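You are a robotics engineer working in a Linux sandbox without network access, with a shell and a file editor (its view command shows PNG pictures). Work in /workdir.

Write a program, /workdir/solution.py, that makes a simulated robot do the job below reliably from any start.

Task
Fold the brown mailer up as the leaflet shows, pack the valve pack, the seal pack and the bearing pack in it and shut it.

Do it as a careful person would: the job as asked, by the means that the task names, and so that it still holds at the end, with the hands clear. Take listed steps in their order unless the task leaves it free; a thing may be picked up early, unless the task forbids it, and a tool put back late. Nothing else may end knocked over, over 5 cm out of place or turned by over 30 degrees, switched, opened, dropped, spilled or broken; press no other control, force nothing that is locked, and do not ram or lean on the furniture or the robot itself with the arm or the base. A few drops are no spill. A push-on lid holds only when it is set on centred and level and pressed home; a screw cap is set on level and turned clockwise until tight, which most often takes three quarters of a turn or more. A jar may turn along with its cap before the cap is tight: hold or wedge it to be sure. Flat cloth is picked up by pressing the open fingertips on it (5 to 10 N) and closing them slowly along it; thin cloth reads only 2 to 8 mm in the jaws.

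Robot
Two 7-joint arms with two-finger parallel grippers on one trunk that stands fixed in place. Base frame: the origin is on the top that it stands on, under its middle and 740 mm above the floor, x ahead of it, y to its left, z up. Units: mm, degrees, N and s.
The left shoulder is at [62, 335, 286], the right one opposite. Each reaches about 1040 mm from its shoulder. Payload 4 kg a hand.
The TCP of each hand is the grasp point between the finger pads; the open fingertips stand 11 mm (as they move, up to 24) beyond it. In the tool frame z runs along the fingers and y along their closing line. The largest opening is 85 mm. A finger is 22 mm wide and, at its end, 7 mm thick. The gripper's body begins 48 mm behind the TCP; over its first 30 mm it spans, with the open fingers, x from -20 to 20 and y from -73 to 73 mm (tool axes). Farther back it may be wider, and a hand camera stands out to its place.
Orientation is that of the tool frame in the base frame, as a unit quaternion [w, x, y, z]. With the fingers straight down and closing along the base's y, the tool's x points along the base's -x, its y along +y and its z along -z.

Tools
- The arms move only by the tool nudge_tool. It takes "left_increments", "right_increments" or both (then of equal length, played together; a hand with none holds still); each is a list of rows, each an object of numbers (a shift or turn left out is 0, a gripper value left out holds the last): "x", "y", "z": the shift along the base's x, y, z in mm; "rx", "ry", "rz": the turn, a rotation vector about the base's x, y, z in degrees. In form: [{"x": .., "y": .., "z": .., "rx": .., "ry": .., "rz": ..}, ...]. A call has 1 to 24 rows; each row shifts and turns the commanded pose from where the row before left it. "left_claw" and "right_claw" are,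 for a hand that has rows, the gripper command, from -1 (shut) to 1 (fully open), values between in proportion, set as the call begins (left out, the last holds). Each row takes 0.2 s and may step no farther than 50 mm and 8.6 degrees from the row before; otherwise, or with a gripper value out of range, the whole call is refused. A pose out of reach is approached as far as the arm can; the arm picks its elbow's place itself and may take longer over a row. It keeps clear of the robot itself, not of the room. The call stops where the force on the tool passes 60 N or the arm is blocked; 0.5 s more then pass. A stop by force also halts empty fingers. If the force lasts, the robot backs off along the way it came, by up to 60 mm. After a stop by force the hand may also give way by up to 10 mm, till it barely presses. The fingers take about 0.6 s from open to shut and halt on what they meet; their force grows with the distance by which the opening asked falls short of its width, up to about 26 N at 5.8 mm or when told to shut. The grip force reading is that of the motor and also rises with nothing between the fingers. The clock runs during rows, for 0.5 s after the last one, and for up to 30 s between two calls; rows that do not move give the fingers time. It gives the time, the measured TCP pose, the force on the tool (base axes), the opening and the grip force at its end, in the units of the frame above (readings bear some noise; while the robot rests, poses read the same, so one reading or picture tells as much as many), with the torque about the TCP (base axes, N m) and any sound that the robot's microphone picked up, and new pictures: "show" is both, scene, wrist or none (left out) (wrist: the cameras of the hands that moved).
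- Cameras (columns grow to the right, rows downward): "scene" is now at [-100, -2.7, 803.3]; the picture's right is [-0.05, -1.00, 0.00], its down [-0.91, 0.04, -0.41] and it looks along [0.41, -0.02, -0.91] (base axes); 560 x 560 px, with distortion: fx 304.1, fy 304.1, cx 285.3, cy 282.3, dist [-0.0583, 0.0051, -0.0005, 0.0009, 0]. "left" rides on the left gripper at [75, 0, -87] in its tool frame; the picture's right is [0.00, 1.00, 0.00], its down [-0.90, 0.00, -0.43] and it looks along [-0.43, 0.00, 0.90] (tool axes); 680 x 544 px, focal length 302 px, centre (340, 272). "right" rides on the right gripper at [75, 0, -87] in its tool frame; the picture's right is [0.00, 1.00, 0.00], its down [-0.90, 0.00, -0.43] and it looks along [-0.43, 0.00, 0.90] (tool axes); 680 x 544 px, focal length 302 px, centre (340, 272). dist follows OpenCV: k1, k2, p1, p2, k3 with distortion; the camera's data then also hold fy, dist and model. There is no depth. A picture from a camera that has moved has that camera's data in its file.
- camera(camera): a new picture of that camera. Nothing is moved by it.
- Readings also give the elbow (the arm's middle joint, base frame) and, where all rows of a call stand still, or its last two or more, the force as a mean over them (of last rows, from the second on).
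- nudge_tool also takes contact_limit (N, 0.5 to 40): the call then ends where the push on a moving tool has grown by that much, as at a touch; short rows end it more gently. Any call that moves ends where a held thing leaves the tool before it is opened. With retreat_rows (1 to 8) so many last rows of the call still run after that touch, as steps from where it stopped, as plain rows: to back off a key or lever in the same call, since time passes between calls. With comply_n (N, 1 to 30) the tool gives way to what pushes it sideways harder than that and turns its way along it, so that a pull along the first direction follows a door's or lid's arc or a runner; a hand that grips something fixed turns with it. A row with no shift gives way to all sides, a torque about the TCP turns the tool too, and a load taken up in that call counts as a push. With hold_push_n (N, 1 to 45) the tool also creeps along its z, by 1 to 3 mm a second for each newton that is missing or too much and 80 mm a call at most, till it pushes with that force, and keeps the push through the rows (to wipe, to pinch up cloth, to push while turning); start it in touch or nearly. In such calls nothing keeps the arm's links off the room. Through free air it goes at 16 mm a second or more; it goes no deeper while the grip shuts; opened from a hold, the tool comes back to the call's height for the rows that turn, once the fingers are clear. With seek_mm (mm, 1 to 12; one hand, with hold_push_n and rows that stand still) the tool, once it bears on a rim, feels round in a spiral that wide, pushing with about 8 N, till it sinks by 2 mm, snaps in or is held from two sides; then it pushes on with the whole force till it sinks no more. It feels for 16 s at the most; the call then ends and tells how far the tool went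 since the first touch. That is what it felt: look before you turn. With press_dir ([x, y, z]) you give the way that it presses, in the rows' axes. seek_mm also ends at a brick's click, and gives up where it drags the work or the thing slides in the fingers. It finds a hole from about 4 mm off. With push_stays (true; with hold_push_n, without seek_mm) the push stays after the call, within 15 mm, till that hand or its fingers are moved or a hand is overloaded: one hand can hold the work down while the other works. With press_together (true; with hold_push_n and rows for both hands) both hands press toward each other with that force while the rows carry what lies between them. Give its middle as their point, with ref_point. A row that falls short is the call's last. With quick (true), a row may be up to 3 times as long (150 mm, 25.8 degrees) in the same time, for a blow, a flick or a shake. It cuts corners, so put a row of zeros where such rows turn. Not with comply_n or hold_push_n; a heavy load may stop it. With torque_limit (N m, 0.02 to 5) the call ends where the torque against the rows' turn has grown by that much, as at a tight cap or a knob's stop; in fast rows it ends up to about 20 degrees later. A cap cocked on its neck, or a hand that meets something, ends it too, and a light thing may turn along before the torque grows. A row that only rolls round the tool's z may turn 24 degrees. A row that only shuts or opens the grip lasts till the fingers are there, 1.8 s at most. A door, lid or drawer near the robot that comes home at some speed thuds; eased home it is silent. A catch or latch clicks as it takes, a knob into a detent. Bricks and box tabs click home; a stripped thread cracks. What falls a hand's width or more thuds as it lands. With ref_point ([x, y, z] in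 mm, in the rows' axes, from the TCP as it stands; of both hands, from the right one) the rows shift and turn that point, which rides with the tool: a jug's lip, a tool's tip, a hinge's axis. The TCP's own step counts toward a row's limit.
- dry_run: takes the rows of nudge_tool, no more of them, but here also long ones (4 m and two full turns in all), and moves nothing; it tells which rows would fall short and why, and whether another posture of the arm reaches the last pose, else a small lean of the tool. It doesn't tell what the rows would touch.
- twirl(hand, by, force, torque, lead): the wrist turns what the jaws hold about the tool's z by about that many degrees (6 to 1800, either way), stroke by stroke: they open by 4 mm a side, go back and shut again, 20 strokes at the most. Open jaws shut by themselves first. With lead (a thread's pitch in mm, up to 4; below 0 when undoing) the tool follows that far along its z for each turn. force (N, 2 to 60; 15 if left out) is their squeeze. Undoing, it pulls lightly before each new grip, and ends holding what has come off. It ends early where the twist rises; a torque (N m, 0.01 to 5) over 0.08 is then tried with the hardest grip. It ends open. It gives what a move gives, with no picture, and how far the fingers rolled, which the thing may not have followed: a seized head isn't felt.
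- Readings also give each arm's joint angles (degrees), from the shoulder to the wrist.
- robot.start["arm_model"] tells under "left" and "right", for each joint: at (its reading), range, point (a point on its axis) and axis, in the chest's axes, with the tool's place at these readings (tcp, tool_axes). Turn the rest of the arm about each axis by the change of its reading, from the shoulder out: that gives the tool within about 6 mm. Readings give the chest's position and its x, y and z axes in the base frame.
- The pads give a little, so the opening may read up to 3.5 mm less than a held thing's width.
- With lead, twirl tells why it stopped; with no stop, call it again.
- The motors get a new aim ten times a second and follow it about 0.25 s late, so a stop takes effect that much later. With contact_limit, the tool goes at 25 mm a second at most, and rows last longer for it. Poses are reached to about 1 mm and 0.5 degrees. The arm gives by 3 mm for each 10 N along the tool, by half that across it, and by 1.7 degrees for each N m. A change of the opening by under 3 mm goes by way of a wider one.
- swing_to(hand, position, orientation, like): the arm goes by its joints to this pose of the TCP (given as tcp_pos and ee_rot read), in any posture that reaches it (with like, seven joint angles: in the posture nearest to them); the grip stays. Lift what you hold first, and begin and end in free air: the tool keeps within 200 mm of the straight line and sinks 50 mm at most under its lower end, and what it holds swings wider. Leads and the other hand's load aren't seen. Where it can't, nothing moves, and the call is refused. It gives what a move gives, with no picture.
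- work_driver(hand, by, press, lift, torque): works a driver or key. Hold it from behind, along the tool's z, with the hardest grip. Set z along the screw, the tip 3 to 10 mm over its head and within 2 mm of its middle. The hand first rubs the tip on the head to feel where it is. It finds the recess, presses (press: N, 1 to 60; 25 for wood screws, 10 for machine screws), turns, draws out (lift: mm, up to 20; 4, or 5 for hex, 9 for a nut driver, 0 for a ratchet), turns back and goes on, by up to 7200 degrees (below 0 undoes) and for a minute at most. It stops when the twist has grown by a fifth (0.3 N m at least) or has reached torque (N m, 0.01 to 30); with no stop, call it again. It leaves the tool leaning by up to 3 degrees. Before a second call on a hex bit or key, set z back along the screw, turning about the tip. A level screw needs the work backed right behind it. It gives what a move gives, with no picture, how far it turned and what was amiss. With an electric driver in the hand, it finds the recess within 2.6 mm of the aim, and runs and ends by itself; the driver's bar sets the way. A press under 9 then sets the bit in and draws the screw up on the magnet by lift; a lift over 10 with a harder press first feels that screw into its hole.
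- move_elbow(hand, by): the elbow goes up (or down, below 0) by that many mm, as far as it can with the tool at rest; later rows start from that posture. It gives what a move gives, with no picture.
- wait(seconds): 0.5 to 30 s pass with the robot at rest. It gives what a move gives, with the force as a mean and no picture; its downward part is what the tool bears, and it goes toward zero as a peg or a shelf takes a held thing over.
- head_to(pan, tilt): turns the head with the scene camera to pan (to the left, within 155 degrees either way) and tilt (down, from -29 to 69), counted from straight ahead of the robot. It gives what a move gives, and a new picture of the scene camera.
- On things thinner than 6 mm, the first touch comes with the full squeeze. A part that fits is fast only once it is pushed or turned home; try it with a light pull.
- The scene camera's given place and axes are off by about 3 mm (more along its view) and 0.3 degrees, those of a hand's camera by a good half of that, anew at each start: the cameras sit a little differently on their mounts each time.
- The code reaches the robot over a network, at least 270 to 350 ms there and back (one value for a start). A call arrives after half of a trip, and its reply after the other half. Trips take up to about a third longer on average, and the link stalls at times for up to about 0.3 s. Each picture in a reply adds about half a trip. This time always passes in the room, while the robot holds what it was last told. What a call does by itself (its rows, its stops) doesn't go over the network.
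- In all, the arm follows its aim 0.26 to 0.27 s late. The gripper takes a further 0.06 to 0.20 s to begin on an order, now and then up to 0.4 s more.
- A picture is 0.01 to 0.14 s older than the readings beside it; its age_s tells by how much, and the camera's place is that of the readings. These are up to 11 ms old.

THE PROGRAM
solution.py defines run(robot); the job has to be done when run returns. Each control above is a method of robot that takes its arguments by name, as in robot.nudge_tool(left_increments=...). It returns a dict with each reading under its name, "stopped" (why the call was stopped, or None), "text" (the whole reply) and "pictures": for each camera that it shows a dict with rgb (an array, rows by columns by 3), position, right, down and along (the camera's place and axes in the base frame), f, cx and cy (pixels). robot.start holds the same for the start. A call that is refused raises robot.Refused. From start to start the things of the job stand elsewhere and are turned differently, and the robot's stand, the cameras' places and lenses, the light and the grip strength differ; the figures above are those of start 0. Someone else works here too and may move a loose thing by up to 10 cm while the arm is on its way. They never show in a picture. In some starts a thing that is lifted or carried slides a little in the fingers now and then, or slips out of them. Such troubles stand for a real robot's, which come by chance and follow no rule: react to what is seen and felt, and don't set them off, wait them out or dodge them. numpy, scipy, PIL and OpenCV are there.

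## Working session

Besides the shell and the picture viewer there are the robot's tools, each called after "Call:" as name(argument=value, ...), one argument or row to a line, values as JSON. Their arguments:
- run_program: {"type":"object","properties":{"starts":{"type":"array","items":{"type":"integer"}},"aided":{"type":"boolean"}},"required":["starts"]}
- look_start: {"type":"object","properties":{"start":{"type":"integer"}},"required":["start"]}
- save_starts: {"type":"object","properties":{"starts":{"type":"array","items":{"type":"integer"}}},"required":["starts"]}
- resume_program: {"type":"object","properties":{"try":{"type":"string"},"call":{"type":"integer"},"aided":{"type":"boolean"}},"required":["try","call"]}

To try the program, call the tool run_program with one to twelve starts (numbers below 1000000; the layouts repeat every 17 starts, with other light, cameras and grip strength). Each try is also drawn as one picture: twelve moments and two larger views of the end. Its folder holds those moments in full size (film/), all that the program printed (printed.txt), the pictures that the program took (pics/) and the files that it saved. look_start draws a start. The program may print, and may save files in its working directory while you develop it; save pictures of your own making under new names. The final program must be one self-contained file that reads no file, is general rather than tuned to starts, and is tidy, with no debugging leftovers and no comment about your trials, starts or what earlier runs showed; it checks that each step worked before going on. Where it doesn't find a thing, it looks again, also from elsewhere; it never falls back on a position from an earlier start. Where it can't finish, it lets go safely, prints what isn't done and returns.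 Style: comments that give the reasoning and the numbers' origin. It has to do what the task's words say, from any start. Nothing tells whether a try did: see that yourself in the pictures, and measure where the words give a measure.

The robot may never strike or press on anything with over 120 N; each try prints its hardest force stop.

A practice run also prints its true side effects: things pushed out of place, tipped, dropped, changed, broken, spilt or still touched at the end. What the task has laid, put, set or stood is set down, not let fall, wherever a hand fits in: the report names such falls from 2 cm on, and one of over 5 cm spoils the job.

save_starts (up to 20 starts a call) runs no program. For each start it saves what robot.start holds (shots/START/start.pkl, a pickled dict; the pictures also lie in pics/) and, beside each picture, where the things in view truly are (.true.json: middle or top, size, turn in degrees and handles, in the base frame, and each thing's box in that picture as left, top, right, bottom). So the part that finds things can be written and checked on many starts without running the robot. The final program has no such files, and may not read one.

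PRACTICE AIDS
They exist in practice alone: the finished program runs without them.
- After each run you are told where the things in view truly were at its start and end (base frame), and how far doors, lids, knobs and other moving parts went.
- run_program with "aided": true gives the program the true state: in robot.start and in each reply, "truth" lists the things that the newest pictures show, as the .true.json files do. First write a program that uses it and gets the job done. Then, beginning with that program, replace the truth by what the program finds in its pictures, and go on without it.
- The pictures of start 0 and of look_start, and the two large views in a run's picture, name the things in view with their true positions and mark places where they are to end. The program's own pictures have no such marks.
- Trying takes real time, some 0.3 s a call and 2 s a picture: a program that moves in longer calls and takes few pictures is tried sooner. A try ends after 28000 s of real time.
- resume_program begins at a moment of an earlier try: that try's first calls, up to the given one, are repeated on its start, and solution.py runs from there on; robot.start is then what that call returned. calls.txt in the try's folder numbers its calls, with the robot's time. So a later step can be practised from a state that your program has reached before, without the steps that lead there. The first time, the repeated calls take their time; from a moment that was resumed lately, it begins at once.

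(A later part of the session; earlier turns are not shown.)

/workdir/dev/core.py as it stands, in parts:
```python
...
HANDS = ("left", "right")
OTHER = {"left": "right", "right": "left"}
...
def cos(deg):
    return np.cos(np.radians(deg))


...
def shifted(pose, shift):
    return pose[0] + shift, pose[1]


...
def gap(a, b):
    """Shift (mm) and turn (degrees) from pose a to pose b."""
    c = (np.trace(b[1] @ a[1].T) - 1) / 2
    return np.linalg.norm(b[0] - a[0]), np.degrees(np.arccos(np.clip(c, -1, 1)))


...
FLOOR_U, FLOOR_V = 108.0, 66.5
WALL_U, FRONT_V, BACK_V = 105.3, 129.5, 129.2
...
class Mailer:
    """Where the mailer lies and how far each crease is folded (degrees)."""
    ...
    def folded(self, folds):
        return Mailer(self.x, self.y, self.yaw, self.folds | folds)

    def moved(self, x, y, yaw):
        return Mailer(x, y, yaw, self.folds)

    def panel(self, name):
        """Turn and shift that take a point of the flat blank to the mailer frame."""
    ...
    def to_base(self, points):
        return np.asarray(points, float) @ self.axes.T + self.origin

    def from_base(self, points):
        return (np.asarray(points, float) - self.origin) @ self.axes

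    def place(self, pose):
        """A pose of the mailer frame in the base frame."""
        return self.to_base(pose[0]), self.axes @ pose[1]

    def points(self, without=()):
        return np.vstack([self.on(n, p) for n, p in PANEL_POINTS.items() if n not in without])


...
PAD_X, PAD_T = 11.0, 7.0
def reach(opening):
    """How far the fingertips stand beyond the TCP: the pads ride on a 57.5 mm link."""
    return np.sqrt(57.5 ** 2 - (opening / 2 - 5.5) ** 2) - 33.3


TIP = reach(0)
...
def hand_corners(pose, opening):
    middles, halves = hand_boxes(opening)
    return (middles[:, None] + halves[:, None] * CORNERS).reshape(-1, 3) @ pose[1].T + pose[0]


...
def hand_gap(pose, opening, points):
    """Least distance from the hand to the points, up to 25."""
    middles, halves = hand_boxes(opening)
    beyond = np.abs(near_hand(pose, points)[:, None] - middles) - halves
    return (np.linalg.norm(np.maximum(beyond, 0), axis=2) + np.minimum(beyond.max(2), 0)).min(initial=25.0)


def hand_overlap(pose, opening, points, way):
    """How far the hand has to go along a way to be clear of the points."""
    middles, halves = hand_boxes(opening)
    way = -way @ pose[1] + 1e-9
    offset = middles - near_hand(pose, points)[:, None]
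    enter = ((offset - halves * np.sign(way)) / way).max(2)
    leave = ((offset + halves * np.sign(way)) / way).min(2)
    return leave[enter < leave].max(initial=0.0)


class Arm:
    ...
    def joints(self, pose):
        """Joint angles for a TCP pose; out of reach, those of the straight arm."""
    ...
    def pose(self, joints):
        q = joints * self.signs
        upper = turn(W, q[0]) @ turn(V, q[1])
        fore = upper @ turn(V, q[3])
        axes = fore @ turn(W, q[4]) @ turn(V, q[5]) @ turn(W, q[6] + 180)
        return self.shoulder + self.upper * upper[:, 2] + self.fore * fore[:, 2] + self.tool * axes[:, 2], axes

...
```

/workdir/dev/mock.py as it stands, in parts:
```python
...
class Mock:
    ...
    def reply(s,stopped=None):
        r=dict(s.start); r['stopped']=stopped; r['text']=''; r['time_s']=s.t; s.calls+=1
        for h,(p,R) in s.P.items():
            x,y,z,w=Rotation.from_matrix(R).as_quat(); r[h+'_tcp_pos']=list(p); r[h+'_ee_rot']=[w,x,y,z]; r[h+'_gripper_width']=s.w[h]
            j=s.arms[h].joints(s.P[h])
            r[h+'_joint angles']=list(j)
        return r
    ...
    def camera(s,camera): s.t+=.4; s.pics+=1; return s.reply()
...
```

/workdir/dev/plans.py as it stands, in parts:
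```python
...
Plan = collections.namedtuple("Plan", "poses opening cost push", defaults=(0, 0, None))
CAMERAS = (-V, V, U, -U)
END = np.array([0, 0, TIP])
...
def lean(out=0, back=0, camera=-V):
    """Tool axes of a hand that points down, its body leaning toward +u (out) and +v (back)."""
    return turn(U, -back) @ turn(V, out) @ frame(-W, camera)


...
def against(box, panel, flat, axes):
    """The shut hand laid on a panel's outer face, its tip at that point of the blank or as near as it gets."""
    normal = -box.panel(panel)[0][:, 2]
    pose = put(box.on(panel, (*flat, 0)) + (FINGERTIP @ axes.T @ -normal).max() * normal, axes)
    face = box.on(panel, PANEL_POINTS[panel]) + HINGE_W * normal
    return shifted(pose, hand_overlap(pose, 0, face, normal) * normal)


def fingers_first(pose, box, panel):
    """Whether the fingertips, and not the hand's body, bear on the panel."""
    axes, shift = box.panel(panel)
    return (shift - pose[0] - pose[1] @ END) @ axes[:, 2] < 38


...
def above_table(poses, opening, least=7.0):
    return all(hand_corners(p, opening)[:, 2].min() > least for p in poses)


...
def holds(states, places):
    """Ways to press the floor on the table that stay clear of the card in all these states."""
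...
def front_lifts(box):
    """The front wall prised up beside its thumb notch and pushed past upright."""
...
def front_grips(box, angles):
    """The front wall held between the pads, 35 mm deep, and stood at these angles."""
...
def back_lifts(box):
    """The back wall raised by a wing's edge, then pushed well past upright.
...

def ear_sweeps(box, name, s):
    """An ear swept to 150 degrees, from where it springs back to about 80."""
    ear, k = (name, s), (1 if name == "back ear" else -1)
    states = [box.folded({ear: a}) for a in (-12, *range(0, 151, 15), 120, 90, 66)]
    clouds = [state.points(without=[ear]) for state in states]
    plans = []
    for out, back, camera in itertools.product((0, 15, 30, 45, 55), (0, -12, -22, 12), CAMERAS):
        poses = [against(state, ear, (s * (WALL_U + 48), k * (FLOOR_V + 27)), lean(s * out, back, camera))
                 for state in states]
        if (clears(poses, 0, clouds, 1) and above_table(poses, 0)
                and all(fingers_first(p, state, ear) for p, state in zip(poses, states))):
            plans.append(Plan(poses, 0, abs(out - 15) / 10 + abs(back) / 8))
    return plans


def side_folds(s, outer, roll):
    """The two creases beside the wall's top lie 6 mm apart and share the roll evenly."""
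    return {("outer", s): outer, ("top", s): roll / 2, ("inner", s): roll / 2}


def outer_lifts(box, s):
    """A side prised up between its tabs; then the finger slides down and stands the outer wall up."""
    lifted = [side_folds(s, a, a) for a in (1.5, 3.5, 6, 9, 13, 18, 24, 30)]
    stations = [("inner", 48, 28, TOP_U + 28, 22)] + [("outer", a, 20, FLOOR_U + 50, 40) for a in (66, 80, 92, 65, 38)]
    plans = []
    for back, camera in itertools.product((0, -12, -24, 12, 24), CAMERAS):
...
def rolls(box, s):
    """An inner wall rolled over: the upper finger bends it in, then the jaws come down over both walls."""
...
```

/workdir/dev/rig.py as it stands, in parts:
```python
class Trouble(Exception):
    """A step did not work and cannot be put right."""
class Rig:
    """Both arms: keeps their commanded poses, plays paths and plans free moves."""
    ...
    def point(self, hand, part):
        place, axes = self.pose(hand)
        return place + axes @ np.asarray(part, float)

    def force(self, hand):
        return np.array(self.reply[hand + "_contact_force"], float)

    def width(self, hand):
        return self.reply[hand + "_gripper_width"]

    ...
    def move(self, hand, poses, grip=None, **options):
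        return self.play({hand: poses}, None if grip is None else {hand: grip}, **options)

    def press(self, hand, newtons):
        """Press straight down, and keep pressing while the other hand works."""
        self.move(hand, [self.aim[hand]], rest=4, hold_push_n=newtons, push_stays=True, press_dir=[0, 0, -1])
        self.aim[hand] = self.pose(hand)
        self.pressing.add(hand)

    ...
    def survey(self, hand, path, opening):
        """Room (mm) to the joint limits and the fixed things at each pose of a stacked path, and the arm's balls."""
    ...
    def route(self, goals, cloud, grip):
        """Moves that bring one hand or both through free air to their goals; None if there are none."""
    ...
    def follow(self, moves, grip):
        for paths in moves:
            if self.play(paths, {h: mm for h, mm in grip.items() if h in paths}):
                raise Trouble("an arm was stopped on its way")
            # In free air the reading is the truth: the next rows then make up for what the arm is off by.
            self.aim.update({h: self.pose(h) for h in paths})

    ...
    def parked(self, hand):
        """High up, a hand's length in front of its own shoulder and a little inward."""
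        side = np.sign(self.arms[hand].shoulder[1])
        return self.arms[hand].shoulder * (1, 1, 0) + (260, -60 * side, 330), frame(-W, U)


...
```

```bash
cd /workdir && cat > dev/job.py <<'E'


# ----------------------------------------------------------------- the job

HOLD_N = 25


class Job:
    def __init__(self, robot):
        self.robot, self.rig = robot, Rig(robot)
        self.box, self.hold = None, None

    def cloud(self):
        return self.box.to_base(self.box.points())

    def ranked(self, hand, plans, paths):
        """(score, room, plan, balls) of the plans that this arm can follow, best first."""
        if not plans:
            return []
        rig, arm = self.rig, self.rig.arms[hand]
        places, axes = map(np.array, zip(*map(stack, paths)))
        room, balls = rig.survey(hand, (places, axes), plans[0].opening)
        room = np.minimum(room.min(1), 30)
        way = np.abs(arm.joints((places[:, 0], axes[:, 0])) - arm.joints(rig.aim[hand])).max(1)
        score = room - [plan.cost for plan in plans] - way / 40
        return [(score[k], room[k], plans[k], balls[k]) for k in np.argsort(-score) if room[k] > 0]

    def pairings(self, plans, holding, box):
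        """(score, hand, plan, hold) for the ways in which one arm works while the other holds, best first."""
        found = []
        for hand in HANDS:
            works = self.ranked(hand, plans, [[box.place(p) for p in plan.poses] for plan in plans])
            rests = self.ranked(OTHER[hand], holding, [[box.place(plan.poses[-1])] for plan in holding])
            if not rests:
                continue
            still = np.array([rest[3][0] for rest in rests])
            for score, room, plan, balls in works[:12]:
                balls = balls[::2].reshape(-1, 4)
                apart = cdist(still[..., :3].reshape(-1, 3), balls[:, :3]) - balls[:, 3]
                apart = (apart.min(1).reshape(len(rests), -1) - still[..., 3]).min(1)
                total = [score + rest[0] - 30 + min(g - 25, 0) + 12 * self.holds_so(OTHER[hand], rest[2])
                         if g > 2 else -np.inf for rest, g in zip(rests, apart)]
                k = int(np.argmax(total))
                if np.isfinite(total[k]):
                    found.append((total[k], hand, plan, rests[k][2]))
        return sorted(found, key=lambda item: -item[0])

    def holds_so(self, hand, hold):
        return hand in self.rig.pressing and max(gap(self.hold.poses[-1], hold.poses[-1])) < 0.5

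    def begin(self, plans, holding):
        """Bring one hand to the start of the best plan and press the floor down with the other."""
        rig, box = self.rig, self.box
        for _, hand, plan, hold in self.pairings(plans, holding, box)[:8]:
            first = plan.poses[0] if plan.push is None else shifted(plan.poses[0], 12 * W - 7 * plan.push)
            goals, helper = {hand: box.place(first)}, OTHER[hand]
            if not self.holds_so(helper, hold):
                goals[helper] = box.place(shifted(hold.poses[-1], 12 * W))
            grip = {hand: plan.opening, helper: 0}
            moves = rig.route(goals, self.cloud(), grip)
            if moves is not None:
                break
        else:
            raise Trouble("the arms find no way to work together")
        self.trace('begin', _, hand, plan, hold)
        rig.follow(moves, grip)
        if helper in goals:
            rig.move(helper, [box.place(shifted(hold.poses[-1], W))])
            rig.press(helper, HOLD_N)
            self.hold = hold
        return hand, plan

    def prise(self, hand, plan):
        """Feel for the edge 1 mm over the table, where no friction is felt; the rest of the plan moves with it."""
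        rig, box = self.rig, self.box
        touch, push = box.place(plan.poses[0]), box.axes @ plan.push
        rig.move(hand, [shifted(touch, -6 * push)])
        rig.aim[hand] = rig.pose(hand)
        if not rig.move(hand, [shifted(touch, -5 * push), shifted(touch, 6 * push)], contact_limit=3, step=2):
            raise Trouble("no edge was felt")
        late = (rig.pose(hand)[0] - touch[0]) @ push
        self.trace('edge', late)
        return [shifted(box.place(pose), late * push) for pose in plan.poses[1:]]

    def lift_front(self):
        box = self.box
        hand, plan = self.begin(front_lifts(box), holds([box.folded({"front": 100})], [(0, 30), (45, 30), (-45, 30), (0, 52)]))
        self.rig.move(hand, self.prise(hand, plan))
        self.box = box.folded({"front": 52})

    def drag(self, goal, overfold):
        """Take the mailer by its front wall to the goal; then bend that wall well past upright if asked."""
        rig, box = self.rig, self.box
        angles = (90, *range(98, 139, 8)) if overfold else (90,)
        plans = front_grips(box, angles)
        # The jaws close round a wall that leans outward, which draws the mailer forward.
        start = box.moved(*box.to_base(-12 * cos(box.folds["front"]) * V)[:2], box.yaw)
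        a, b = (np.array([m.x, m.y, m.yaw]) for m in (start, goal))
        way = [Mailer(*(a + t * (b - a))) for t in np.linspace(0, 1, 13)]
        paths = [[m.place(shifted(plan.poses[0], W)) for m in way] + [goal.place(p) for p in plan.poses] for plan in plans]
        options = sorted(((item[0], hand, item[2], item[3]) for hand in HANDS for item in self.ranked(hand, plans, paths)),
                         key=lambda item: -item[0])
        for _, hand, plan, balls in options[:8]:
            goals = {hand: start.place(shifted(plan.poses[0], 45 * W)), OTHER[hand]: rig.parked(OTHER[hand])}
            moves = rig.route(goals, self.cloud(), {hand: 85})
            if moves is not None:
                break
        else:
            raise Trouble("no arm can move the mailer")
        self.trace('drag', _, hand, plan)
        rig.follow(moves, {hand: 85})
        rig.move(hand, [start.place(plan.poses[0])])
        rig.move(hand, [rig.aim[hand]], grip=0)
        self.trace('peek', hand)
        rig.move(hand, next(path for p, path in zip(plans, paths) if p is plan), step=25, rest=8 * overfold)
        self.box = goal.folded({"front": 76} if overfold else {})
        self.trace('peek', hand)
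        rig.move(hand, [goal.place(p) for p in plan.poses[::-1]])
        rig.move(hand, [rig.aim[hand]] * 2 + [shifted(rig.aim[hand], 45 * W)], grip=50)

    def lift_back(self):
        rig, box = self.rig, self.box
        hand, plan = self.begin(back_lifts(box), holds([box.folded({"back": 138, "lid": -52})], [(0, -42), (40, -42), (-40, -42), (0, -20)]))
        path = self.prise(hand, plan)
        rig.move(hand, path[:12]); self.trace('peek', hand)
        rig.move(hand, path[12:15]); self.trace('peek', hand)
        rig.move(hand, path[15:-3], rest=8); self.trace('peek', hand)
        rig.move(hand, path[-3:])
        self.box = box.folded({"back": 76, "lid": -12})

    def side_holds(self, s, states):
        return holds(states, [(-45 * s, -10), (0, -10), (-70 * s, -10), (-45 * s, 20)])

    def fold_ear(self, name, s):
        rig, box = self.rig, self.box
        hand, plan = self.begin(ear_sweeps(box, name, s), self.side_holds(s, [box.folded({(name, s): a}) for a in (120, 150)]))
        path = [box.place(p) for p in plan.poses]
        rig.move(hand, path[1:-3], rest=3); self.trace('peek', hand)
        rig.move(hand, path[-3:])
        self.box = box.folded({(name, s): 80})

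    def lift_outer(self, s):
        rig, box = self.rig, self.box
        hand, plan = self.begin(outer_lifts(box, s), self.side_holds(s, [box.folded(side_folds(s, 90, 135))]))
        path = self.prise(hand, plan)
        rig.move(hand, path[:11]); self.trace('peek', hand)
        rig.move(hand, path[11:-2], rest=2); self.trace('peek', hand)
        rig.move(hand, path[-2:])
        self.box = box.folded(side_folds(s, 48, 20))

    def roll(self, s):
        rig, box = self.rig, self.box
        hand, plan = self.begin(rolls(box, s), self.side_holds(s, [box.folded(side_folds(s, 90, 135))]))
        path = [box.place(p) for p in plan.poses]
        rig.move(hand, path[1:7], step=20); self.trace('peek', hand)
        rig.move(hand, path[7:12]); self.trace('peek', hand)
        rig.move(hand, path[12:]); self.trace('peek', hand)
        rig.move(hand, path[-1:], grip=0, rest=3); self.trace('peek', hand)
        rig.move(hand, path[-1:] * 2 + [shifted(path[-1], 65 * W)], grip=40)
        self.box = box.folded(side_folds(s, 90, 180))
E
cat > dev/dbg.py <<'E'

# ---- development helpers (not part of the final program)
from PIL import Image
import pickle
np.set_printoptions(precision=1,suppress=True,linewidth=200)
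MOCK=globals().get('MOCK',False)
NAMES={'front wall':'front','back wall':'back','lid':'lid','tuck flap':'tuck'}
for _s,_n in ((1,'right'),(-1,'left')):
    for _a,_b in (('front ear','front ear'),('back ear','back ear'),('outer wall','outer'),('wall top','top'),('inner wall','inner'),('lid wing','wing')): NAMES[f'{_n} {_a}']=(_b,_s)
def short(n): return n if isinstance(n,str) else ''.join(w[0] for w in n[0].split())+'+-'[n[1]<0]
SEEN={}
def true_mailer(reply,old=None,show=True):
    T={t['name'].replace('brown mailer ',''):t for t in reply.get('truth') or []}
    folds={NAMES[n]:t['now'] for n,t in T.items() if n in NAMES}
    m=T.get('brown mailer'); now=dict(folds)
    if m: now|=dict(X=m['centre'][0],Y=m['centre'][1],yaw=m['yaw'],tilt=m['tilt'])
    ch={n:a for n,a in now.items() if abs(a-SEEN.get(n,0))>.9}; SEEN.update(ch)
    if show and not MOCK: print('   T',' '.join(f'{short(n)}={a:.0f}' for n,a in sorted(ch.items(),key=lambda t:short(t[0]))))
    if MOCK and old is not None: return old
    if m is None: return old.folded(folds)
    return Mailer(*m['centre'][:2],m['yaw'],(old.folds if old else {})|folds)
def peek(job,camera='scene'):
    return true_mailer(job.robot.camera(camera=camera),job.box)
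def tilt_of(p):
    a=p[1]; c=a[:,0]; return f"lean({np.degrees(np.arctan2(-a[0,2],-a[2,2])):.0f},{np.degrees(np.arcsin(-a[1,2])):.0f},{'+-'[c[np.abs(c[:2]).argmax()]<0]}{'uv'[np.abs(c[:2]).argmax()]})@{(p[0]+a@END).round()}"
def trace(job,what,*a):
    rig,m=job.rig,job.box
    if what in('begin','drag'): print(f"{what} t={rig.reply['time_s']:.0f} {a[0]:.0f}",a[1],tilt_of(a[2].poses[0]),*(['hold',tilt_of(a[3].poses[-1])] if len(a)>3 else []))
    elif MOCK: pass
    elif what=='peek':
        h=a[0]; extra=[l[:90] for l in rig.reply['text'].split('\n') if any(w in l for w in ('sound','hear','click','reach','itself','crack'))]
        print(' ',m.from_base(rig.point(h,(0,0,reach(rig.opening[h])))).round(),'F',rig.force(h)@m.axes,'w',rig.width(h),*extra,end=''); peek(job)
    else: print(' ',what,*[np.round(x,1) if not isinstance(x,str) else x for x in a])
Job.trace=trace
E
cat > dev/e2.py <<'E'
def run(robot):
    j=Job(robot); j.box=true_mailer(robot.start)
    def see(): j.box=peek(j)
    j.lift_front(); see()
    j.drag(j.box.moved(320,30,78),True); see()
    j.lift_back(); see()
    for s in (1,-1):
        for n in ('front ear','back ear'): j.fold_ear(n,s); see()
    j.lift_outer(-1); see()
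    j.roll(-1); see()
E
cat > dev/b.sh <<'E'
cd /workdir; cat dev/core.py dev/rig.py dev/plans.py dev/job.py dev/dbg.py "$@" > solution.py
E
sh dev/b.sh dev/e2.py; python3 dev/mock.py 12
```

```text
Traceback (most recent call last):
  File "/workdir/dev/mock.py", line 59, in <module>
    m=Mock(int(n),ns); t=time.time(); ns['run'](m); print('start',n,'sim',round(m.t),'calls',m.calls,'pics',m.pics,'cpu',round(time.time()-t,1))
                                      ~~~~~~~~~^^^
  File "solution.py", line 904, in run
    j.lift_front(); see()
    ~~~~~~~~~~~~^^
  File "solution.py", line 793, in lift_front
    hand, plan = self.begin(front_lifts(box), holds([box.folded({"front": 100})], [(0, 30), (45, 30), (-45, 30), (0, 52)]))
                 ~~~~~~~~~~^^^^^^^^^^^^^^^^^^^^^^^^^^^^^^^^^^^^^^^^^^^^^^^^^^^^^^^^^^^^^^^^^^^^^^^^^^^^^^^^^^^^^^^^^^^^^^^^
  File "solution.py", line 771, in begin
    self.trace('begin', _, hand, plan, hold)
    ~~~~~~~~~~^^^^^^^^^^^^^^^^^^^^^^^^^^^^^^
  File "solution.py", line 894, in trace
    if what in('begin','drag'): print(f"{what} t={rig.reply['time_s']:.0f} {a[0]:.0f}",a[1],tilt_of(a[2].poses[0]),*(['hold',tilt_of(a[3].poses[-1])] if len(a)>3 else []))
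                                                                                            ~~~~~~~^^^^^^^^^^^^^^^
  File "solution.py", line 891, in tilt_of
    a=p[1]; c=a[:,0]; return f"lean({np.degrees(np.arctan2(-a[0,2],-a[2,2])):.0f},{np.degrees(np.arcsin(-a[1,2])):.0f},{'+-'[c[np.abs(c[:2]).argmax()]<0]}{'uv'[np.abs(c[:2]).argmax()]})@{(p[0]+a@END).round()}"
                                                                                                                        ~~~~^^^^^^^^^^^^^^^^^^^^^^^^^^^^^
TypeError: string indices must be integers, not 'numpy.bool'
```

```bash
cd /workdir && sed -i "s/'+-'\[c\[np.abs(c\[:2\]).argmax()\]<0\]/'+-'[int(c[np.abs(c[:2]).argmax()]<0)]/" dev/dbg.py; sh dev/b.sh dev/e2.py; python3 dev/mock.py 12 2>&1 | tail -20
```

```text
begin t=0 22 right lean(-0,-0,-v)@[ -30. -140.    1.] hold lean(-0,-0,+v)@[45. 30.  3.]
drag t=18 26 right lean(-0,-0,+u)@[ 35. -66.  32.]
begin t=40 17 right lean(-11,4,+v)@[122. 255.   3.] hold lean(-0,-12,-v)@[ 40. -42.   5.]
begin t=61 27 left lean(15,-0,-v)@[ 147. -105.   20.] hold lean(-0,-0,+v)@[-45. -10.   3.]
begin t=75 36 left lean(46,-8,-v)@[146. 111.  18.] hold lean(-0,-0,+v)@[-45. -10.   3.]
begin t=83 25 right lean(-15,-12,+u)@[-147. -107.   19.] hold lean(-0,-0,+v)@[ 45. -10.   3.]
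Traceback (most recent call last):
  File "/workdir/dev/mock.py", line 59, in <module>
    m=Mock(int(n),ns); t=time.time(); ns['run'](m); print('start',n,'sim',round(m.t),'calls',m.calls,'pics',m.pics,'cpu',round(time.time()-t,1))
                                      ~~~~~~~~~^^^
  File "solution.py", line 908, in run
    for n in ('front ear','back ear'): j.fold_ear(n,s); see()
                                       ~~~~~~~~~~^^^^^
  File "solution.py", line 842, in fold_ear
    hand, plan = self.begin(ear_sweeps(box, name, s), self.side_holds(s, [box.folded({(name, s): a}) for a in (120, 150)]))
                 ~~~~~~~~~~^^^^^^^^^^^^^^^^^^^^^^^^^^^^^^^^^^^^^^^^^^^^^^^^^^^^^^^^^^^^^^^^^^^^^^^^^^^^^^^^^^^^^^^^^^^^^^^^
  File "solution.py", line 770, in begin
    raise Trouble("the arms find no way to work together")
Trouble: the arms find no way to work together
```

```bash
cd /workdir && cat > dev/t2.py <<'E'
for f in ('core','rig','plans'): exec(open(f'dev/{f}.py').read())
np.set_printoptions(precision=0,suppress=True,linewidth=200)
b0=Mailer(0,0,0); b1=b0.folded({'front':76})
for lid in (-12,-25):
  b2=b1.folded({'back':76,'lid':lid})
  ear=('back ear',1); states=[b2.folded({ear:a}) for a in (-10,0,30,60,90,120,150)]
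  for out,back,c in itertools.product((0,15,30),(-15,-25,-35),(0,)):
    P=[against(s,ear,(WALL_U+54,FLOOR_V+34),lean(out,back,CAMERAS[c])) for s in states]
    print(lid,out,back,c,np.array([hand_gap(p,0,s.points(without=[ear])) for p,s in zip(P,states)]),np.array([(s.panel(ear)[1]-p[0]-p[1]@END)@s.panel(ear)[0][:,2] for p,s in zip(P,states)]),round(min(hand_corners(p,0)[:,2].min() for p in P)))
E
python3 dev/t2.py
```

```text
-12 0 -15 0 [-8. -7. 14. 25. 25. 25. 25.] [27. 29. 30. 20. 13. 15. 12.] 23
-12 0 -25 0 [-10.  -9.  19.  25.  25.  25.  25.] [149. 149.  35.  20.  13.  14.  11.] -8
-12 0 -35 0 [-18. -14.  16.  22.  25.  25.  19.] [171. 172.  52.  20.  13.  13.  10.] -15
-12 15 -15 0 [-8. -4. 25. 25. 25. 25. 25.] [27. 27. 18. 17. 11. 12. 11.] 21
-12 15 -25 0 [-9.  0. 25. 25. 25. 25. 25.] [149.  34.  22.  17.  11.  11.  10.] -10
-12 15 -35 0 [-17.   9.  23.  25.  25.  25.  10.] [172. 151.  35.  17.  11.  10.   9.] -17
-12 30 -15 0 [-2.  6. 25. 25. 25. 25. 25.] [21. 21. 17. 15.  8. 10. 10.] 21
-12 30 -25 0 [-1.  9. 25. 25. 25. 25. 14.] [33. 30. 19. 15.  8.  9.  9.] 16
-12 30 -35 0 [ 2. 13. 25. 25. 25. 15. -2.] [40. 39. 18. 15.  8.  8.  7.] 13
-25 0 -15 0 [-6. -3. 17. 25. 25. 25. 25.] [27. 29. 30. 20. 13. 15. 12.] 23
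-25 0 -25 0 [-19. -24.  21.  25.  25.  25.  25.] [149. 149.  35.  20.  13.  14.  11.] -8
-25 0 -35 0 [-10. -15.  21.  22.  25.  25.  19.] [171. 172.  52.  20.  13.  13.  10.] -15
-25 15 -15 0 [-4.  3. 25. 25. 25. 25. 25.] [27. 27. 18. 17. 11. 12. 11.] 21
-25 15 -25 0 [-14.   6.  25.  25.  25.  25.  25.] [149.  34.  22.  17.  11.  11.  10.] -10
-25 15 -35 0 [-8.  9. 23. 25. 25. 25. 10.] [172. 151.  35.  17.  11.  10.   9.] -17
-25 30 -15 0 [ 6. 15. 25. 25. 25. 25. 25.] [21. 21. 17. 15.  8. 10. 10.] 21
-25 30 -25 0 [ 5. 16. 25. 25. 25. 25. 14.] [33. 30. 19. 15.  8.  9.  9.] 16
-25 30 -35 0 [ 8. 19. 25. 25. 25. 15. -2.] [40. 39. 18. 15.  8.  8.  7.] 13
```

```bash
cd /workdir && python3 - <<'E'
s=open('dev/core.py').read()
s=s.replace("return leave[enter < leave].max(initial=0.0)","return leave[enter < np.minimum(leave, 20)].max(initial=0.0)")
s=s.replace('"""How far the hand has to go along a way to be clear of the points."""','"""How far the hand has to go along a way to be clear of the points that are in it or just ahead."""')
open('dev/core.py','w').write(s)
s=open('dev/plans.py').read()
a=s.index('def ear_sweeps'); b=s.index('def side_folds')
s=s[:a]+'''def ear_sweeps(box, name, s):
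    """An ear swept to 150 degrees, from where it springs back to about 80.

    The finger starts at the ear's end, clear of the lid's wing, and ends low
    down, where it has little leverage on the wall."""
    ear, k = (name, s), (1 if name == "back ear" else -1)
    angles = np.array([box.folds[ear] - 9, *range(10, 151, 20), 120, 90, 66])
    states = [box.folded({ear: a}) for a in angles]
    places = np.column_stack([s * (WALL_U + np.interp(angles, (0, 60), (56, 46))),
                              k * (FLOOR_V + np.interp(angles, (20, 110), (34, 22)))])
    clouds = [state.points(without=[ear]) for state in states]
    plans = []
    for out, back, camera in itertools.product((0, 15, 30, 45), (0, -14, -25, 12), CAMERAS):
        poses = []
        for state, place, cloud in zip(states, places, clouds):
            poses.append(against(state, ear, place, lean(s * out, back, camera)))
            if hand_gap(poses[-1], 0, cloud) < 1 or not fingers_first(poses[-1], state, ear):
                break
        else:
            if above_table(poses, 0):
                plans.append(Plan(poses, 0, abs(out - 15) / 10 + abs(back) / 8))
    return plans


'''+s[b:]
open('dev/plans.py','w').write(s)
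E
cat > dev/t1.py <<'E'
import time,pickle,sys
for f in ('core','rig','plans','job'): exec(open(f'dev/{f}.py').read())
class R: start=pickle.load(open('shots/12/start.pkl','rb'))
j=Job(R); b0=Mailer(0,0,0); b1=b0.folded({'front':76}); b2=b1.folded({'back':76,'lid':-20}); b3=b2.folded({(n,s):80 for n in('front ear','back ear') for s in(1,-1)})
S={}
for s in (1,-1):
    S[f'be{s}']=ear_sweeps(b2,'back ear',s),j.side_holds(s,[b2.folded({('back ear',s):150})])
    H=j.side_holds(s,[b3.folded(side_folds(s,90,135)|side_folds(-s,90,180))])
    S[f'r{s}']=rolls(b3,s),H
    S[f'o{s}']=outer_lifts(b3,s),H
S['back']=back_lifts(b1),holds([b1.folded({"back": 138, "lid": -52})], [(0, -42), (40, -42), (-40, -42), (0, -20)])
print({k:(len(a),len(b)) for k,(a,b) in S.items()})
def rate(box):
    out={}
    for n,(P,H) in S.items():
        f=j.pairings(P,H,box); out[n]=f'{f[0][1][0]}{f[0][0]:.0f}' if f else '--'
    return out
for pose in eval(sys.argv[1]):
    t=time.time(); print(pose,*[f'{k}:{v}' for k,v in rate(Mailer(*pose)).items()],round(time.time()-t,2))
E
python3 dev/t1.py "[(335,0,90),(320,0,90),(300,0,90),(320,0,80),(320,30,78),(300,30,80),(300,60,70),(300,120,65),(320,0,-90),(300,0,-90),(250,0,-90),(200,0,-90),(300,330,-150),(350,350,-150),(400,380,-150),(350,250,-130),(300,200,-120)]"
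```

```text
{'be1': (16, 94), 'r1': (8, 72), 'o1': (12, 72), 'be-1': (18, 94), 'r-1': (8, 72), 'o-1': (12, 72), 'back': (48, 19)}
(335, 0, 90) be1:l21 r1:l22 o1:l24 be-1:r22 r-1:r16 o-1:r25 back:l4 0.87
(320, 0, 90) be1:l14 r1:l22 o1:l21 be-1:r15 r-1:r16 o-1:r24 back:l0 0.72
(300, 0, 90) be1:l-5 r1:l22 o1:l21 be-1:r-4 r-1:r15 o-1:r24 back:l-7 0.59
(320, 0, 80) be1:l23 r1:l24 o1:l24 be-1:-- r-1:r14 o-1:r3 back:r14 0.73
(320, 30, 78) be1:l23 r1:l24 o1:l24 be-1:-- r-1:r14 o-1:-- back:r10 0.75
(300, 30, 80) be1:l21 r1:l22 o1:l24 be-1:-- r-1:r12 o-1:-- back:r7 0.7
(300, 60, 70) be1:l23 r1:l19 o1:l24 be-1:l6 r-1:-- o-1:-- back:-- 0.69
(300, 120, 65) be1:l23 r1:l19 o1:l24 be-1:r10 r-1:-- o-1:l4 back:r-3 0.64
(320, 0, -90) be1:r26 r1:r-5 o1:r24 be-1:l24 r-1:l2 o-1:l21 back:r22 0.65
(300, 0, -90) be1:r23 r1:-- o1:r24 be-1:l22 r-1:-- o-1:l21 back:r22 0.61
(250, 0, -90) be1:r11 r1:-- o1:r-6 be-1:l9 r-1:-- o-1:-- back:r22 0.56
(200, 0, -90) be1:-- r1:-- o1:-- be-1:-- r-1:-- o-1:-- back:r17 0.51
(300, 330, -150) be1:r23 r1:-- o1:-- be-1:l19 r-1:l17 o-1:l21 back:r17 0.47
(350, 350, -150) be1:r24 r1:-- o1:r11 be-1:l19 r-1:l-3 o-1:l21 back:r17 0.52
(400, 380, -150) be1:r24 r1:-- o1:r23 be-1:l16 r-1:-- o-1:l14 back:r19 0.62
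(350, 250, -130) be1:r20 r1:r-1 o1:r21 be-1:l25 r-1:l15 o-1:l25 back:r17 1.09
(300, 200, -120) be1:l13 r1:-- o1:l12 be-1:l24 r-1:l3 o-1:l24 back:r17 1.1
```

```bash
cd /workdir && sed -i 's/moved(320,30,78)/moved(335,0,90)/' dev/e2.py && sed -i 's/"back": 76, "lid": -12/"back": 76, "lid": -20/' dev/job.py && sh dev/b.sh dev/e2.py; python3 dev/mock.py 12 2>&1 | tail -20
```

```text
begin t=0 22 right lean(-0,-0,-v)@[ -30. -140.    1.] hold lean(-0,-0,+v)@[45. 30.  3.]
drag t=18 26 left lean(-0,-0,-u)@[ 35. -66.  32.]
begin t=36 8 left lean(-0,-0,-u)@[-114.  254.    1.] hold lean(-0,-12,-v)@[  0. -42.   5.]
begin t=57 27 left lean(15,-0,+u)@[ 158. -101.   28.] hold lean(-0,-0,-v)@[-45. -10.   3.]
begin t=82 36 left lean(32,-21,+v)@[156. 114.  25.] hold lean(-0,-0,-v)@[-45. -10.   3.]
begin t=92 28 right lean(-15,-0,-u)@[-158. -101.   28.] hold lean(-0,-0,+u)@[ 45. -10.   3.]
begin t=105 36 right lean(-32,-21,+v)@[-156.  114.   25.] hold lean(-0,-0,+u)@[ 45. -10.   3.]
begin t=116 39 right lean(-0,-12,-u)@[-250.    7.    3.] hold lean(-0,-0,+u)@[ 45. -10.   3.]
begin t=131 24 right lean(-45,-8,-v)@[-209.   -8.   77.] hold lean(-0,-0,+u)@[ 70. -10.   3.]
start 12 sim 149 calls 65 pics 9 cpu 25.9
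```

Call:
run_program(
  starts=[12],
  aided=true,
)

```text
start 12: the program crashed; ended at 44 s after 18 calls; force stops 0; side effects: none; picture: runs/013_start12/film.png
truly, at the start (base frame, mm): brown mailer middle [265.0, -62.0, 2.0], turned 105.0 degrees; valve pack middle [279.0, -392.0, 10.0], turned 102.0 degrees; brown mailer inside top [262.0, -63.0, 3.0], turned 105.0 degrees; seal pack middle [171.0, -310.0, 9.0], turned 112.0 degrees; bearing pack middle [71.0, 183.0, 9.0], turned 96.0 degrees; brown mailer left inner wall middle [320.0, -264.0, 2.0], turned to 0.0 degrees (shut 90.0, open 0.0); brown mailer front wall middle [360.0, -36.0, 2.0], turned to 0.0 degrees (shut 90.0, open 0.0); brown mailer left front ear middle [394.0, -167.0, 2.0], turned to -0.0 degrees (shut 90.0, open 0.0); brown mailer left wall top middle [311.0, -231.0, 2.0], turned to 0.0 degrees (shut 90.0, open 0.0); brown mailer left outer wall middle [302.0, -197.0, 2.0], turned to 0.0 degrees (shut 90.0, open 0.0); brown mailer right front ear middle [324.0, 93.0, 2.0], turned to -0.0 degrees (shut 90.0, open 0.0); brown mailer left back ear middle [207.0, -217.0, 2.0], turned to 0.0 degrees (shut 90.0, open 0.0)
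truly, at the end (base frame, mm): brown mailer middle [266.0, -62.0, 2.0], turned 105.0 degrees; valve pack middle [279.0, -392.0, 10.0], turned 102.0 degrees; brown mailer inside top [262.0, -63.0, 3.0], turned 105.0 degrees; seal pack middle [171.0, -310.0, 9.0], turned 112.0 degrees; bearing pack middle [71.0, 183.0, 9.0], turned 96.0 degrees; brown mailer front wall middle [360.0, -37.0, 2.0], turned to 0.1 degrees (shut 90.0, open 0.0); brown mailer right front ear middle [325.0, 93.0, 2.0], turned to 0.0 degrees (shut 90.0, open 0.0); brown mailer right outer wall middle [230.0, 73.0, 2.0], turned to 0.0 degrees (shut 90.0, open 0.0); brown mailer right wall top middle [222.0, 107.0, 2.0], turned to -0.0 degrees (shut 90.0, open 0.0); brown mailer left front ear middle [394.0, -168.0, 2.0], turned to 0.0 degrees (shut 90.0, open 0.0); brown mailer right inner wall middle [213.0, 140.0, 2.0], turned to -0.0 degrees (shut 90.0, open 0.0); brown mailer left outer wall middle [301.0, -197.0, 2.0], turned to 0.1 degrees (shut 90.0, open 0.0); brown mailer back wall middle [171.0, -87.0, 2.0], turned to 0.0 degrees (shut 90.0, open 0.0); brown mailer right back ear middle [138.0, 44.0, 2.0], turned to 0.0 degrees (shut 90.0, open 0.0); brown mailer left wall top middle [310.0, -231.0, 2.0], turned to -0.0 degrees (shut 90.0, open 0.0); brown mailer left inner wall middle [319.0, -264.0, 2.0], turned to -0.0 degrees (shut 90.0, open 0.0)
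truly, parts that move: brown mailer left inner wall turns from 90 (shut) to 0 (open) degrees: 0 at the start, 0 to 0 on the way, -0 at the end; brown mailer front wall turns from 90 (shut) to 0 (open) degrees: 0 at the start, 0 to 0.5 on the way, 0.1 at the end; brown mailer left front ear turns from 90 (shut) to 0 (open) degrees: -0 at the start, -0 to -0 on the way, 0 at the end; brown mailer left wall top turns from 90 (shut) to 0 (open) degrees: 0 at the start, 0 to 0 on the way, -0 at the end; brown mailer left outer wall turns from 90 (shut) to 0 (open) degrees: 0 at the start, 0 to 0.1 on the way, 0.1 at the end; brown mailer right front ear turns from 90 (shut) to 0 (open) degrees: -0 at the start, -0 to -0 on the way, 0 at the end; brown mailer left back ear turns from 90 (shut) to 0 (open) degrees: 0 at the start, 0 to 0 on the way, 0 at the end; brown mailer back wall turns from 90 (shut) to 0 (open) degrees: -0 at the start, -0 to -0 on the way, 0 at the end
   T X=265 Y=-62 yaw=105
begin t=0 22 right lean(-0,-0,-v)@[ -30. -140.    1.] hold lean(-0,-0,+v)@[45. 30.  3.]
  edge -0.1
   T Y=-63
drag t=20 26 left lean(-0,-0,-u)@[ 35. -66.  32.]
  [ 36. -78.  31.] F [-0.  -0.1  0.1] w 0.1   T X=266 Y=-62
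  [ 35. -44.  21.] F [0.2 0.3 0.2] w 0.1   T 
   T 
Traceback (most recent call last):
  File "solution.py", line 915, in run
    j.lift_back(); see()
    ~~~~~~~~~~~^^
  File "solution.py", line 838, in lift_back
    hand, plan = self.begin(back_lifts(box), holds([box.folded({"back": 138, "lid": -52})], [(0, -42), (40, -42), (-40, -42), (0, -20)]))
                 ~~~~~~~~~~^^^^^^^^^^^^^^^^^^^^^^^^^^^^^^^^^^^^^^^^^^^^^^^^^^^^^^^^^^^^^^^^^^^^^^^^^^^^^^^^^^^^^^^^^^^^^^^^^^^^^^^^^^^^^^
  File "solution.py", line 779, in begin
    raise Trouble("the arms find no way to work together")
<run_path>.Trouble: the arms find no way to work together
```

```bash
cd /workdir && cut -c1-420 runs/013_start12/calls.txt | head -12; ls runs/013_start12 runs/013_start12/film; cut -c1-420 runs/012_start12/calls.txt | sed -n 8,16p
```

```text
1 7.6 s nudge_tool
2 9.9 s nudge_tool
3 11.0 s nudge_tool
4 12.9 s nudge_tool
5 14.0 s nudge_tool
6 16.1 s nudge_tool
7 20.0 s nudge_tool
8 20.4 s camera
9 26.5 s nudge_tool
10 27.6 s nudge_tool
11 29.3 s nudge_tool
12 29.7 s camera
runs/013_start12:
calls.txt
film
film.png
pics
printed.txt
solution.py

runs/013_start12/film:
00_0s.png
01_8s.png
02_13s.png
03_20s.png
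04_20s.png
05_27s.png
06_27s.png
07_30s.png
08_37s.png
09_38s.png
10_43s.png
11_44s.png
8 20.7 s nudge_tool
9 21.8 s nudge_tool
10 23.4 s nudge_tool
11 25.1 s nudge_tool
12 26.4 s nudge_tool
13 28.4 s nudge_tool
14 31.7 s nudge_tool
15 33.8 s nudge_tool
16 46.7 s wait
```

View /workdir/runs/013_start12/film.png

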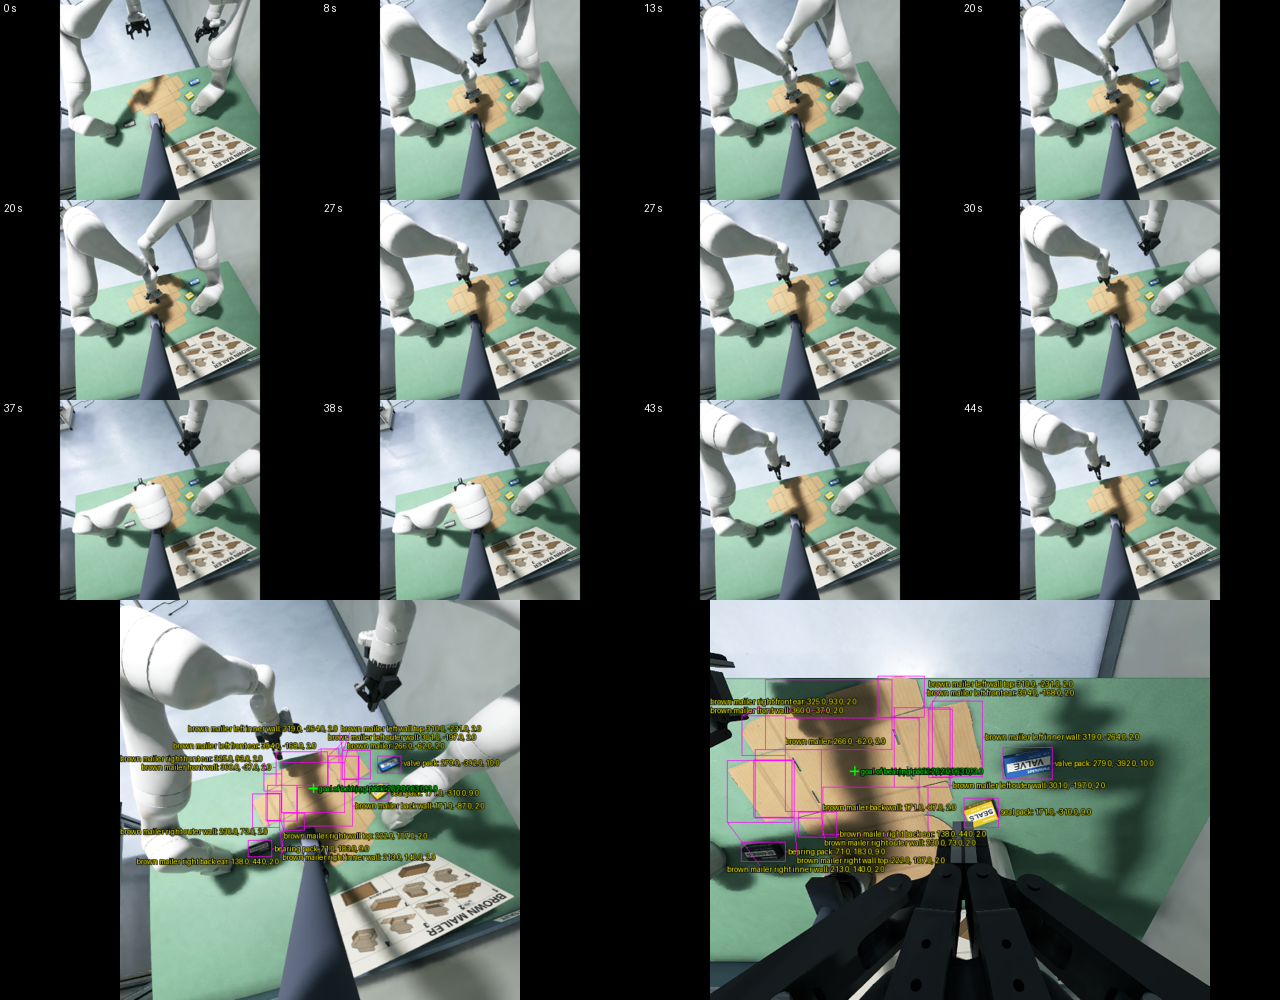

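```bash
cd /workdir && cat > dev/e3.py <<'E'
def run(robot):
    j=Job(robot); rig=j.rig; m=j.box=Mailer(265.3,-62.3,105); h='right'; E=(-PAD_X,0,TIP)
    def rep(t): print(t,m.from_base(rig.point(h,E)).round(2),'F',rig.force(h)@m.axes,'hold',m.from_base(rig.point('left',END)),rig.force('left')@m.axes,rig.width(h))
    rep('start'); print(robot.start['text'][:400]); print(m.axes.T@rig.pose(h)[1]*100)
    plan=front_lifts(m)[15]; print(tilt_of(plan.poses[0]))
    late=(rig.pose(h)[0]-m.place(plan.poses[0])[0])@m.axes@V
    for k,p in enumerate(plan.poses[1:8]):
        p=shifted(p,late*V); rig.move(h,[m.place(p)]*3); rep(str((p[0]+p[1]@E).round(1)))
    peek(j)
E
sh dev/b.sh dev/e3.py
```

```text
(no output)
```

Call:
resume_program(
  try="013_start12",
  call=6,
  aided=true,
)

```text
start 12: the program ran to its end; ended at 27 s after 8 calls; force stops 0; side effects: spares mailer is still touched; picture: runs/014_start12/film.png
truly, at the start (base frame, mm): brown mailer middle [265.0, -62.0, 2.0], turned 105.0 degrees; valve pack middle [279.0, -392.0, 10.0], turned 102.0 degrees; brown mailer inside top [262.0, -63.0, 3.0], turned 105.0 degrees; seal pack middle [171.0, -310.0, 9.0], turned 112.0 degrees; bearing pack middle [71.0, 183.0, 9.0], turned 96.0 degrees; brown mailer left inner wall middle [320.0, -264.0, 2.0], turned to 0.0 degrees (shut 90.0, open 0.0); brown mailer front wall middle [360.0, -36.0, 2.0], turned to 0.0 degrees (shut 90.0, open 0.0); brown mailer left front ear middle [394.0, -167.0, 2.0], turned to -0.0 degrees (shut 90.0, open 0.0); brown mailer left wall top middle [311.0, -231.0, 2.0], turned to 0.0 degrees (shut 90.0, open 0.0); brown mailer left outer wall middle [302.0, -197.0, 2.0], turned to 0.0 degrees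 (shut 90.0, open 0.0); brown mailer right front ear middle [324.0, 93.0, 2.0], turned to -0.0 degrees (shut 90.0, open 0.0); brown mailer left back ear middle [207.0, -217.0, 2.0], turned to 0.0 degrees (shut 90.0, open 0.0)
truly, at the end (base frame, mm): brown mailer middle [265.0, -62.0, 2.0], turned 105.0 degrees; valve pack middle [279.0, -392.0, 10.0], turned 102.0 degrees; seal pack middle [171.0, -310.0, 9.0], turned 112.0 degrees; bearing pack middle [71.0, 183.0, 9.0], turned 96.0 degrees; brown mailer front wall middle [360.0, -37.0, 2.0], turned to 0.0 degrees (shut 90.0, open 0.0); brown mailer back wall middle [170.0, -87.0, 2.0], turned to 0.0 degrees (shut 90.0, open 0.0); brown mailer right outer wall middle [229.0, 73.0, 2.0], turned to 0.0 degrees (shut 90.0, open 0.0); brown mailer right back ear middle [137.0, 43.0, 2.0], turned to 0.0 degrees (shut 90.0, open 0.0); brown mailer left front ear middle [393.0, -168.0, 2.0], turned to -0.0 degrees (shut 90.0, open 0.0); brown mailer right wall top middle [220.0, 107.0, 2.0], turned to -0.0 degrees (shut 90.0, open 0.0); brown mailer right front ear middle [324.0, 93.0, 2.0], turned to 0.0 degrees (shut 90.0, open 0.0); brown mailer right inner wall middle [212.0, 140.0, 2.0], turned to -0.0 degrees (shut 90.0, open 0.0); brown mailer lid middle [77.0, -112.0, 2.0], turned to -0.0 degrees (shut 90.0, open 0.0); brown mailer left outer wall middle [301.0, -198.0, 2.0], turned to 0.0 degrees (shut 90.0, open 0.0); brown mailer left back ear middle [206.0, -217.0, 2.0], turned to 0.0 degrees (shut 90.0, open 0.0); brown mailer left wall top middle [310.0, -231.0, 2.0], turned to -0.0 degrees (shut 90.0, open 0.0)
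truly, parts that move: brown mailer left inner wall turns from 90 (shut) to 0 (open) degrees: 0 at the start, 0 to 0 on the way, 0 at the end; brown mailer front wall turns from 90 (shut) to 0 (open) degrees: 0 at the start, 0 to 8.2 on the way, 0 at the end; brown mailer left front ear turns from 90 (shut) to 0 (open) degrees: -0 at the start, -0 to -0 on the way, -0 at the end; brown mailer left wall top turns from 90 (shut) to 0 (open) degrees: 0 at the start, 0 to 0 on the way, -0 at the end; brown mailer left outer wall turns from 90 (shut) to 0 (open) degrees: 0 at the start, 0 to 0 on the way, 0 at the end; brown mailer right front ear turns from 90 (shut) to 0 (open) degrees: -0 at the start, -0 to -0 on the way, 0 at the end; brown mailer left back ear turns from 90 (shut) to 0 (open) degrees: 0 at the start, 0 to 0 on the way, 0 at the end; brown mailer back wall turns from 90 (shut) to 0 (open) degrees: -0 at the start, -0 to -0 on the way, 0 at the end
start [ -29.7 -129.4    1.7] F [ 0.4 -0.8  0.2] hold [44.4 30.5  2.6] [ 4.2  1.4 25. ] 0.2
time_s: 15.8
left_tcp_pos: [224.3, -27.4, 26.5]
left_ee_rot: [0.001, -0.133, 0.991, 0.001]
left_contact_force: [-2.4, 3.7, 25.0]
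left_still pressing with: 25
left_torque: [0.07, 0.09, 0.01]
left_gripper_width: 0.0
left_gripper_force: 17.0
left_joint angles: [60.9, 38.0, -6.0, 116.4, 8.6, 26.1, 91.3]
left_elbow: [190.3, 104.2, 617.6]
right_tcp_pos: [408.5, -54.7, 25.7]
right_ee_rot: [-0.001, 0.992,
[[  -0.1 -100.     0.1]
 [-100.     0.1   -0.6]
 [   0.6   -0.1 -100. ]]
lean(-0,-0,-v)@[ -30. -140.    1.]
[ -30.  -129.8   -0.5] [ -29.6 -129.5    0. ] F [0.  0.4 2.8] hold [44.3 30.5  2.6] [ 4.6  1.7 25.5] 0.2
[ -30.  -126.3   -0.5] [ -29.6 -129.5    0. ] F [ 0.6 -5.9  0.5] hold [44.3 30.5  2.6] [ 4.3  2.4 25.3] 0.2
[ -30.  -126.3   -0.5] [ -29.6 -129.5    0. ] F [-0.1 -5.1  0.8] hold [44.3 30.5  2.6] [ 4.6  1.2 25.5] 0.2
[ -30.  -126.2    2.4] [ -29.8 -129.5    2.2] F [-0.6 -5.5 -1.3] hold [44.2 30.6  2.6] [ 4.7  1.5 26.1] 0.2
[ -30.  -125.8    6.2] [ -30.2 -129.1    5.7] F [ 0.2 -6.2 -0.9] hold [44.1 30.7  2.6] [ 5.   1.3 25.1] 0.2
[ -30. -125.   11.] [ -30.3 -128.2   10.4] F [-0.2 -4.8 -2. ] hold [44.  30.7  2.6] [ 4.9  1.2 25.9] 0.2
[ -30.  -123.4   16.5] [ -29.1 -122.9   15.9] F [0.1 0.3 0.9] hold [44.  30.7  2.6] [ 5.   1.7 26. ] 0.2
   T X=265 Y=-62 yaw=105
```

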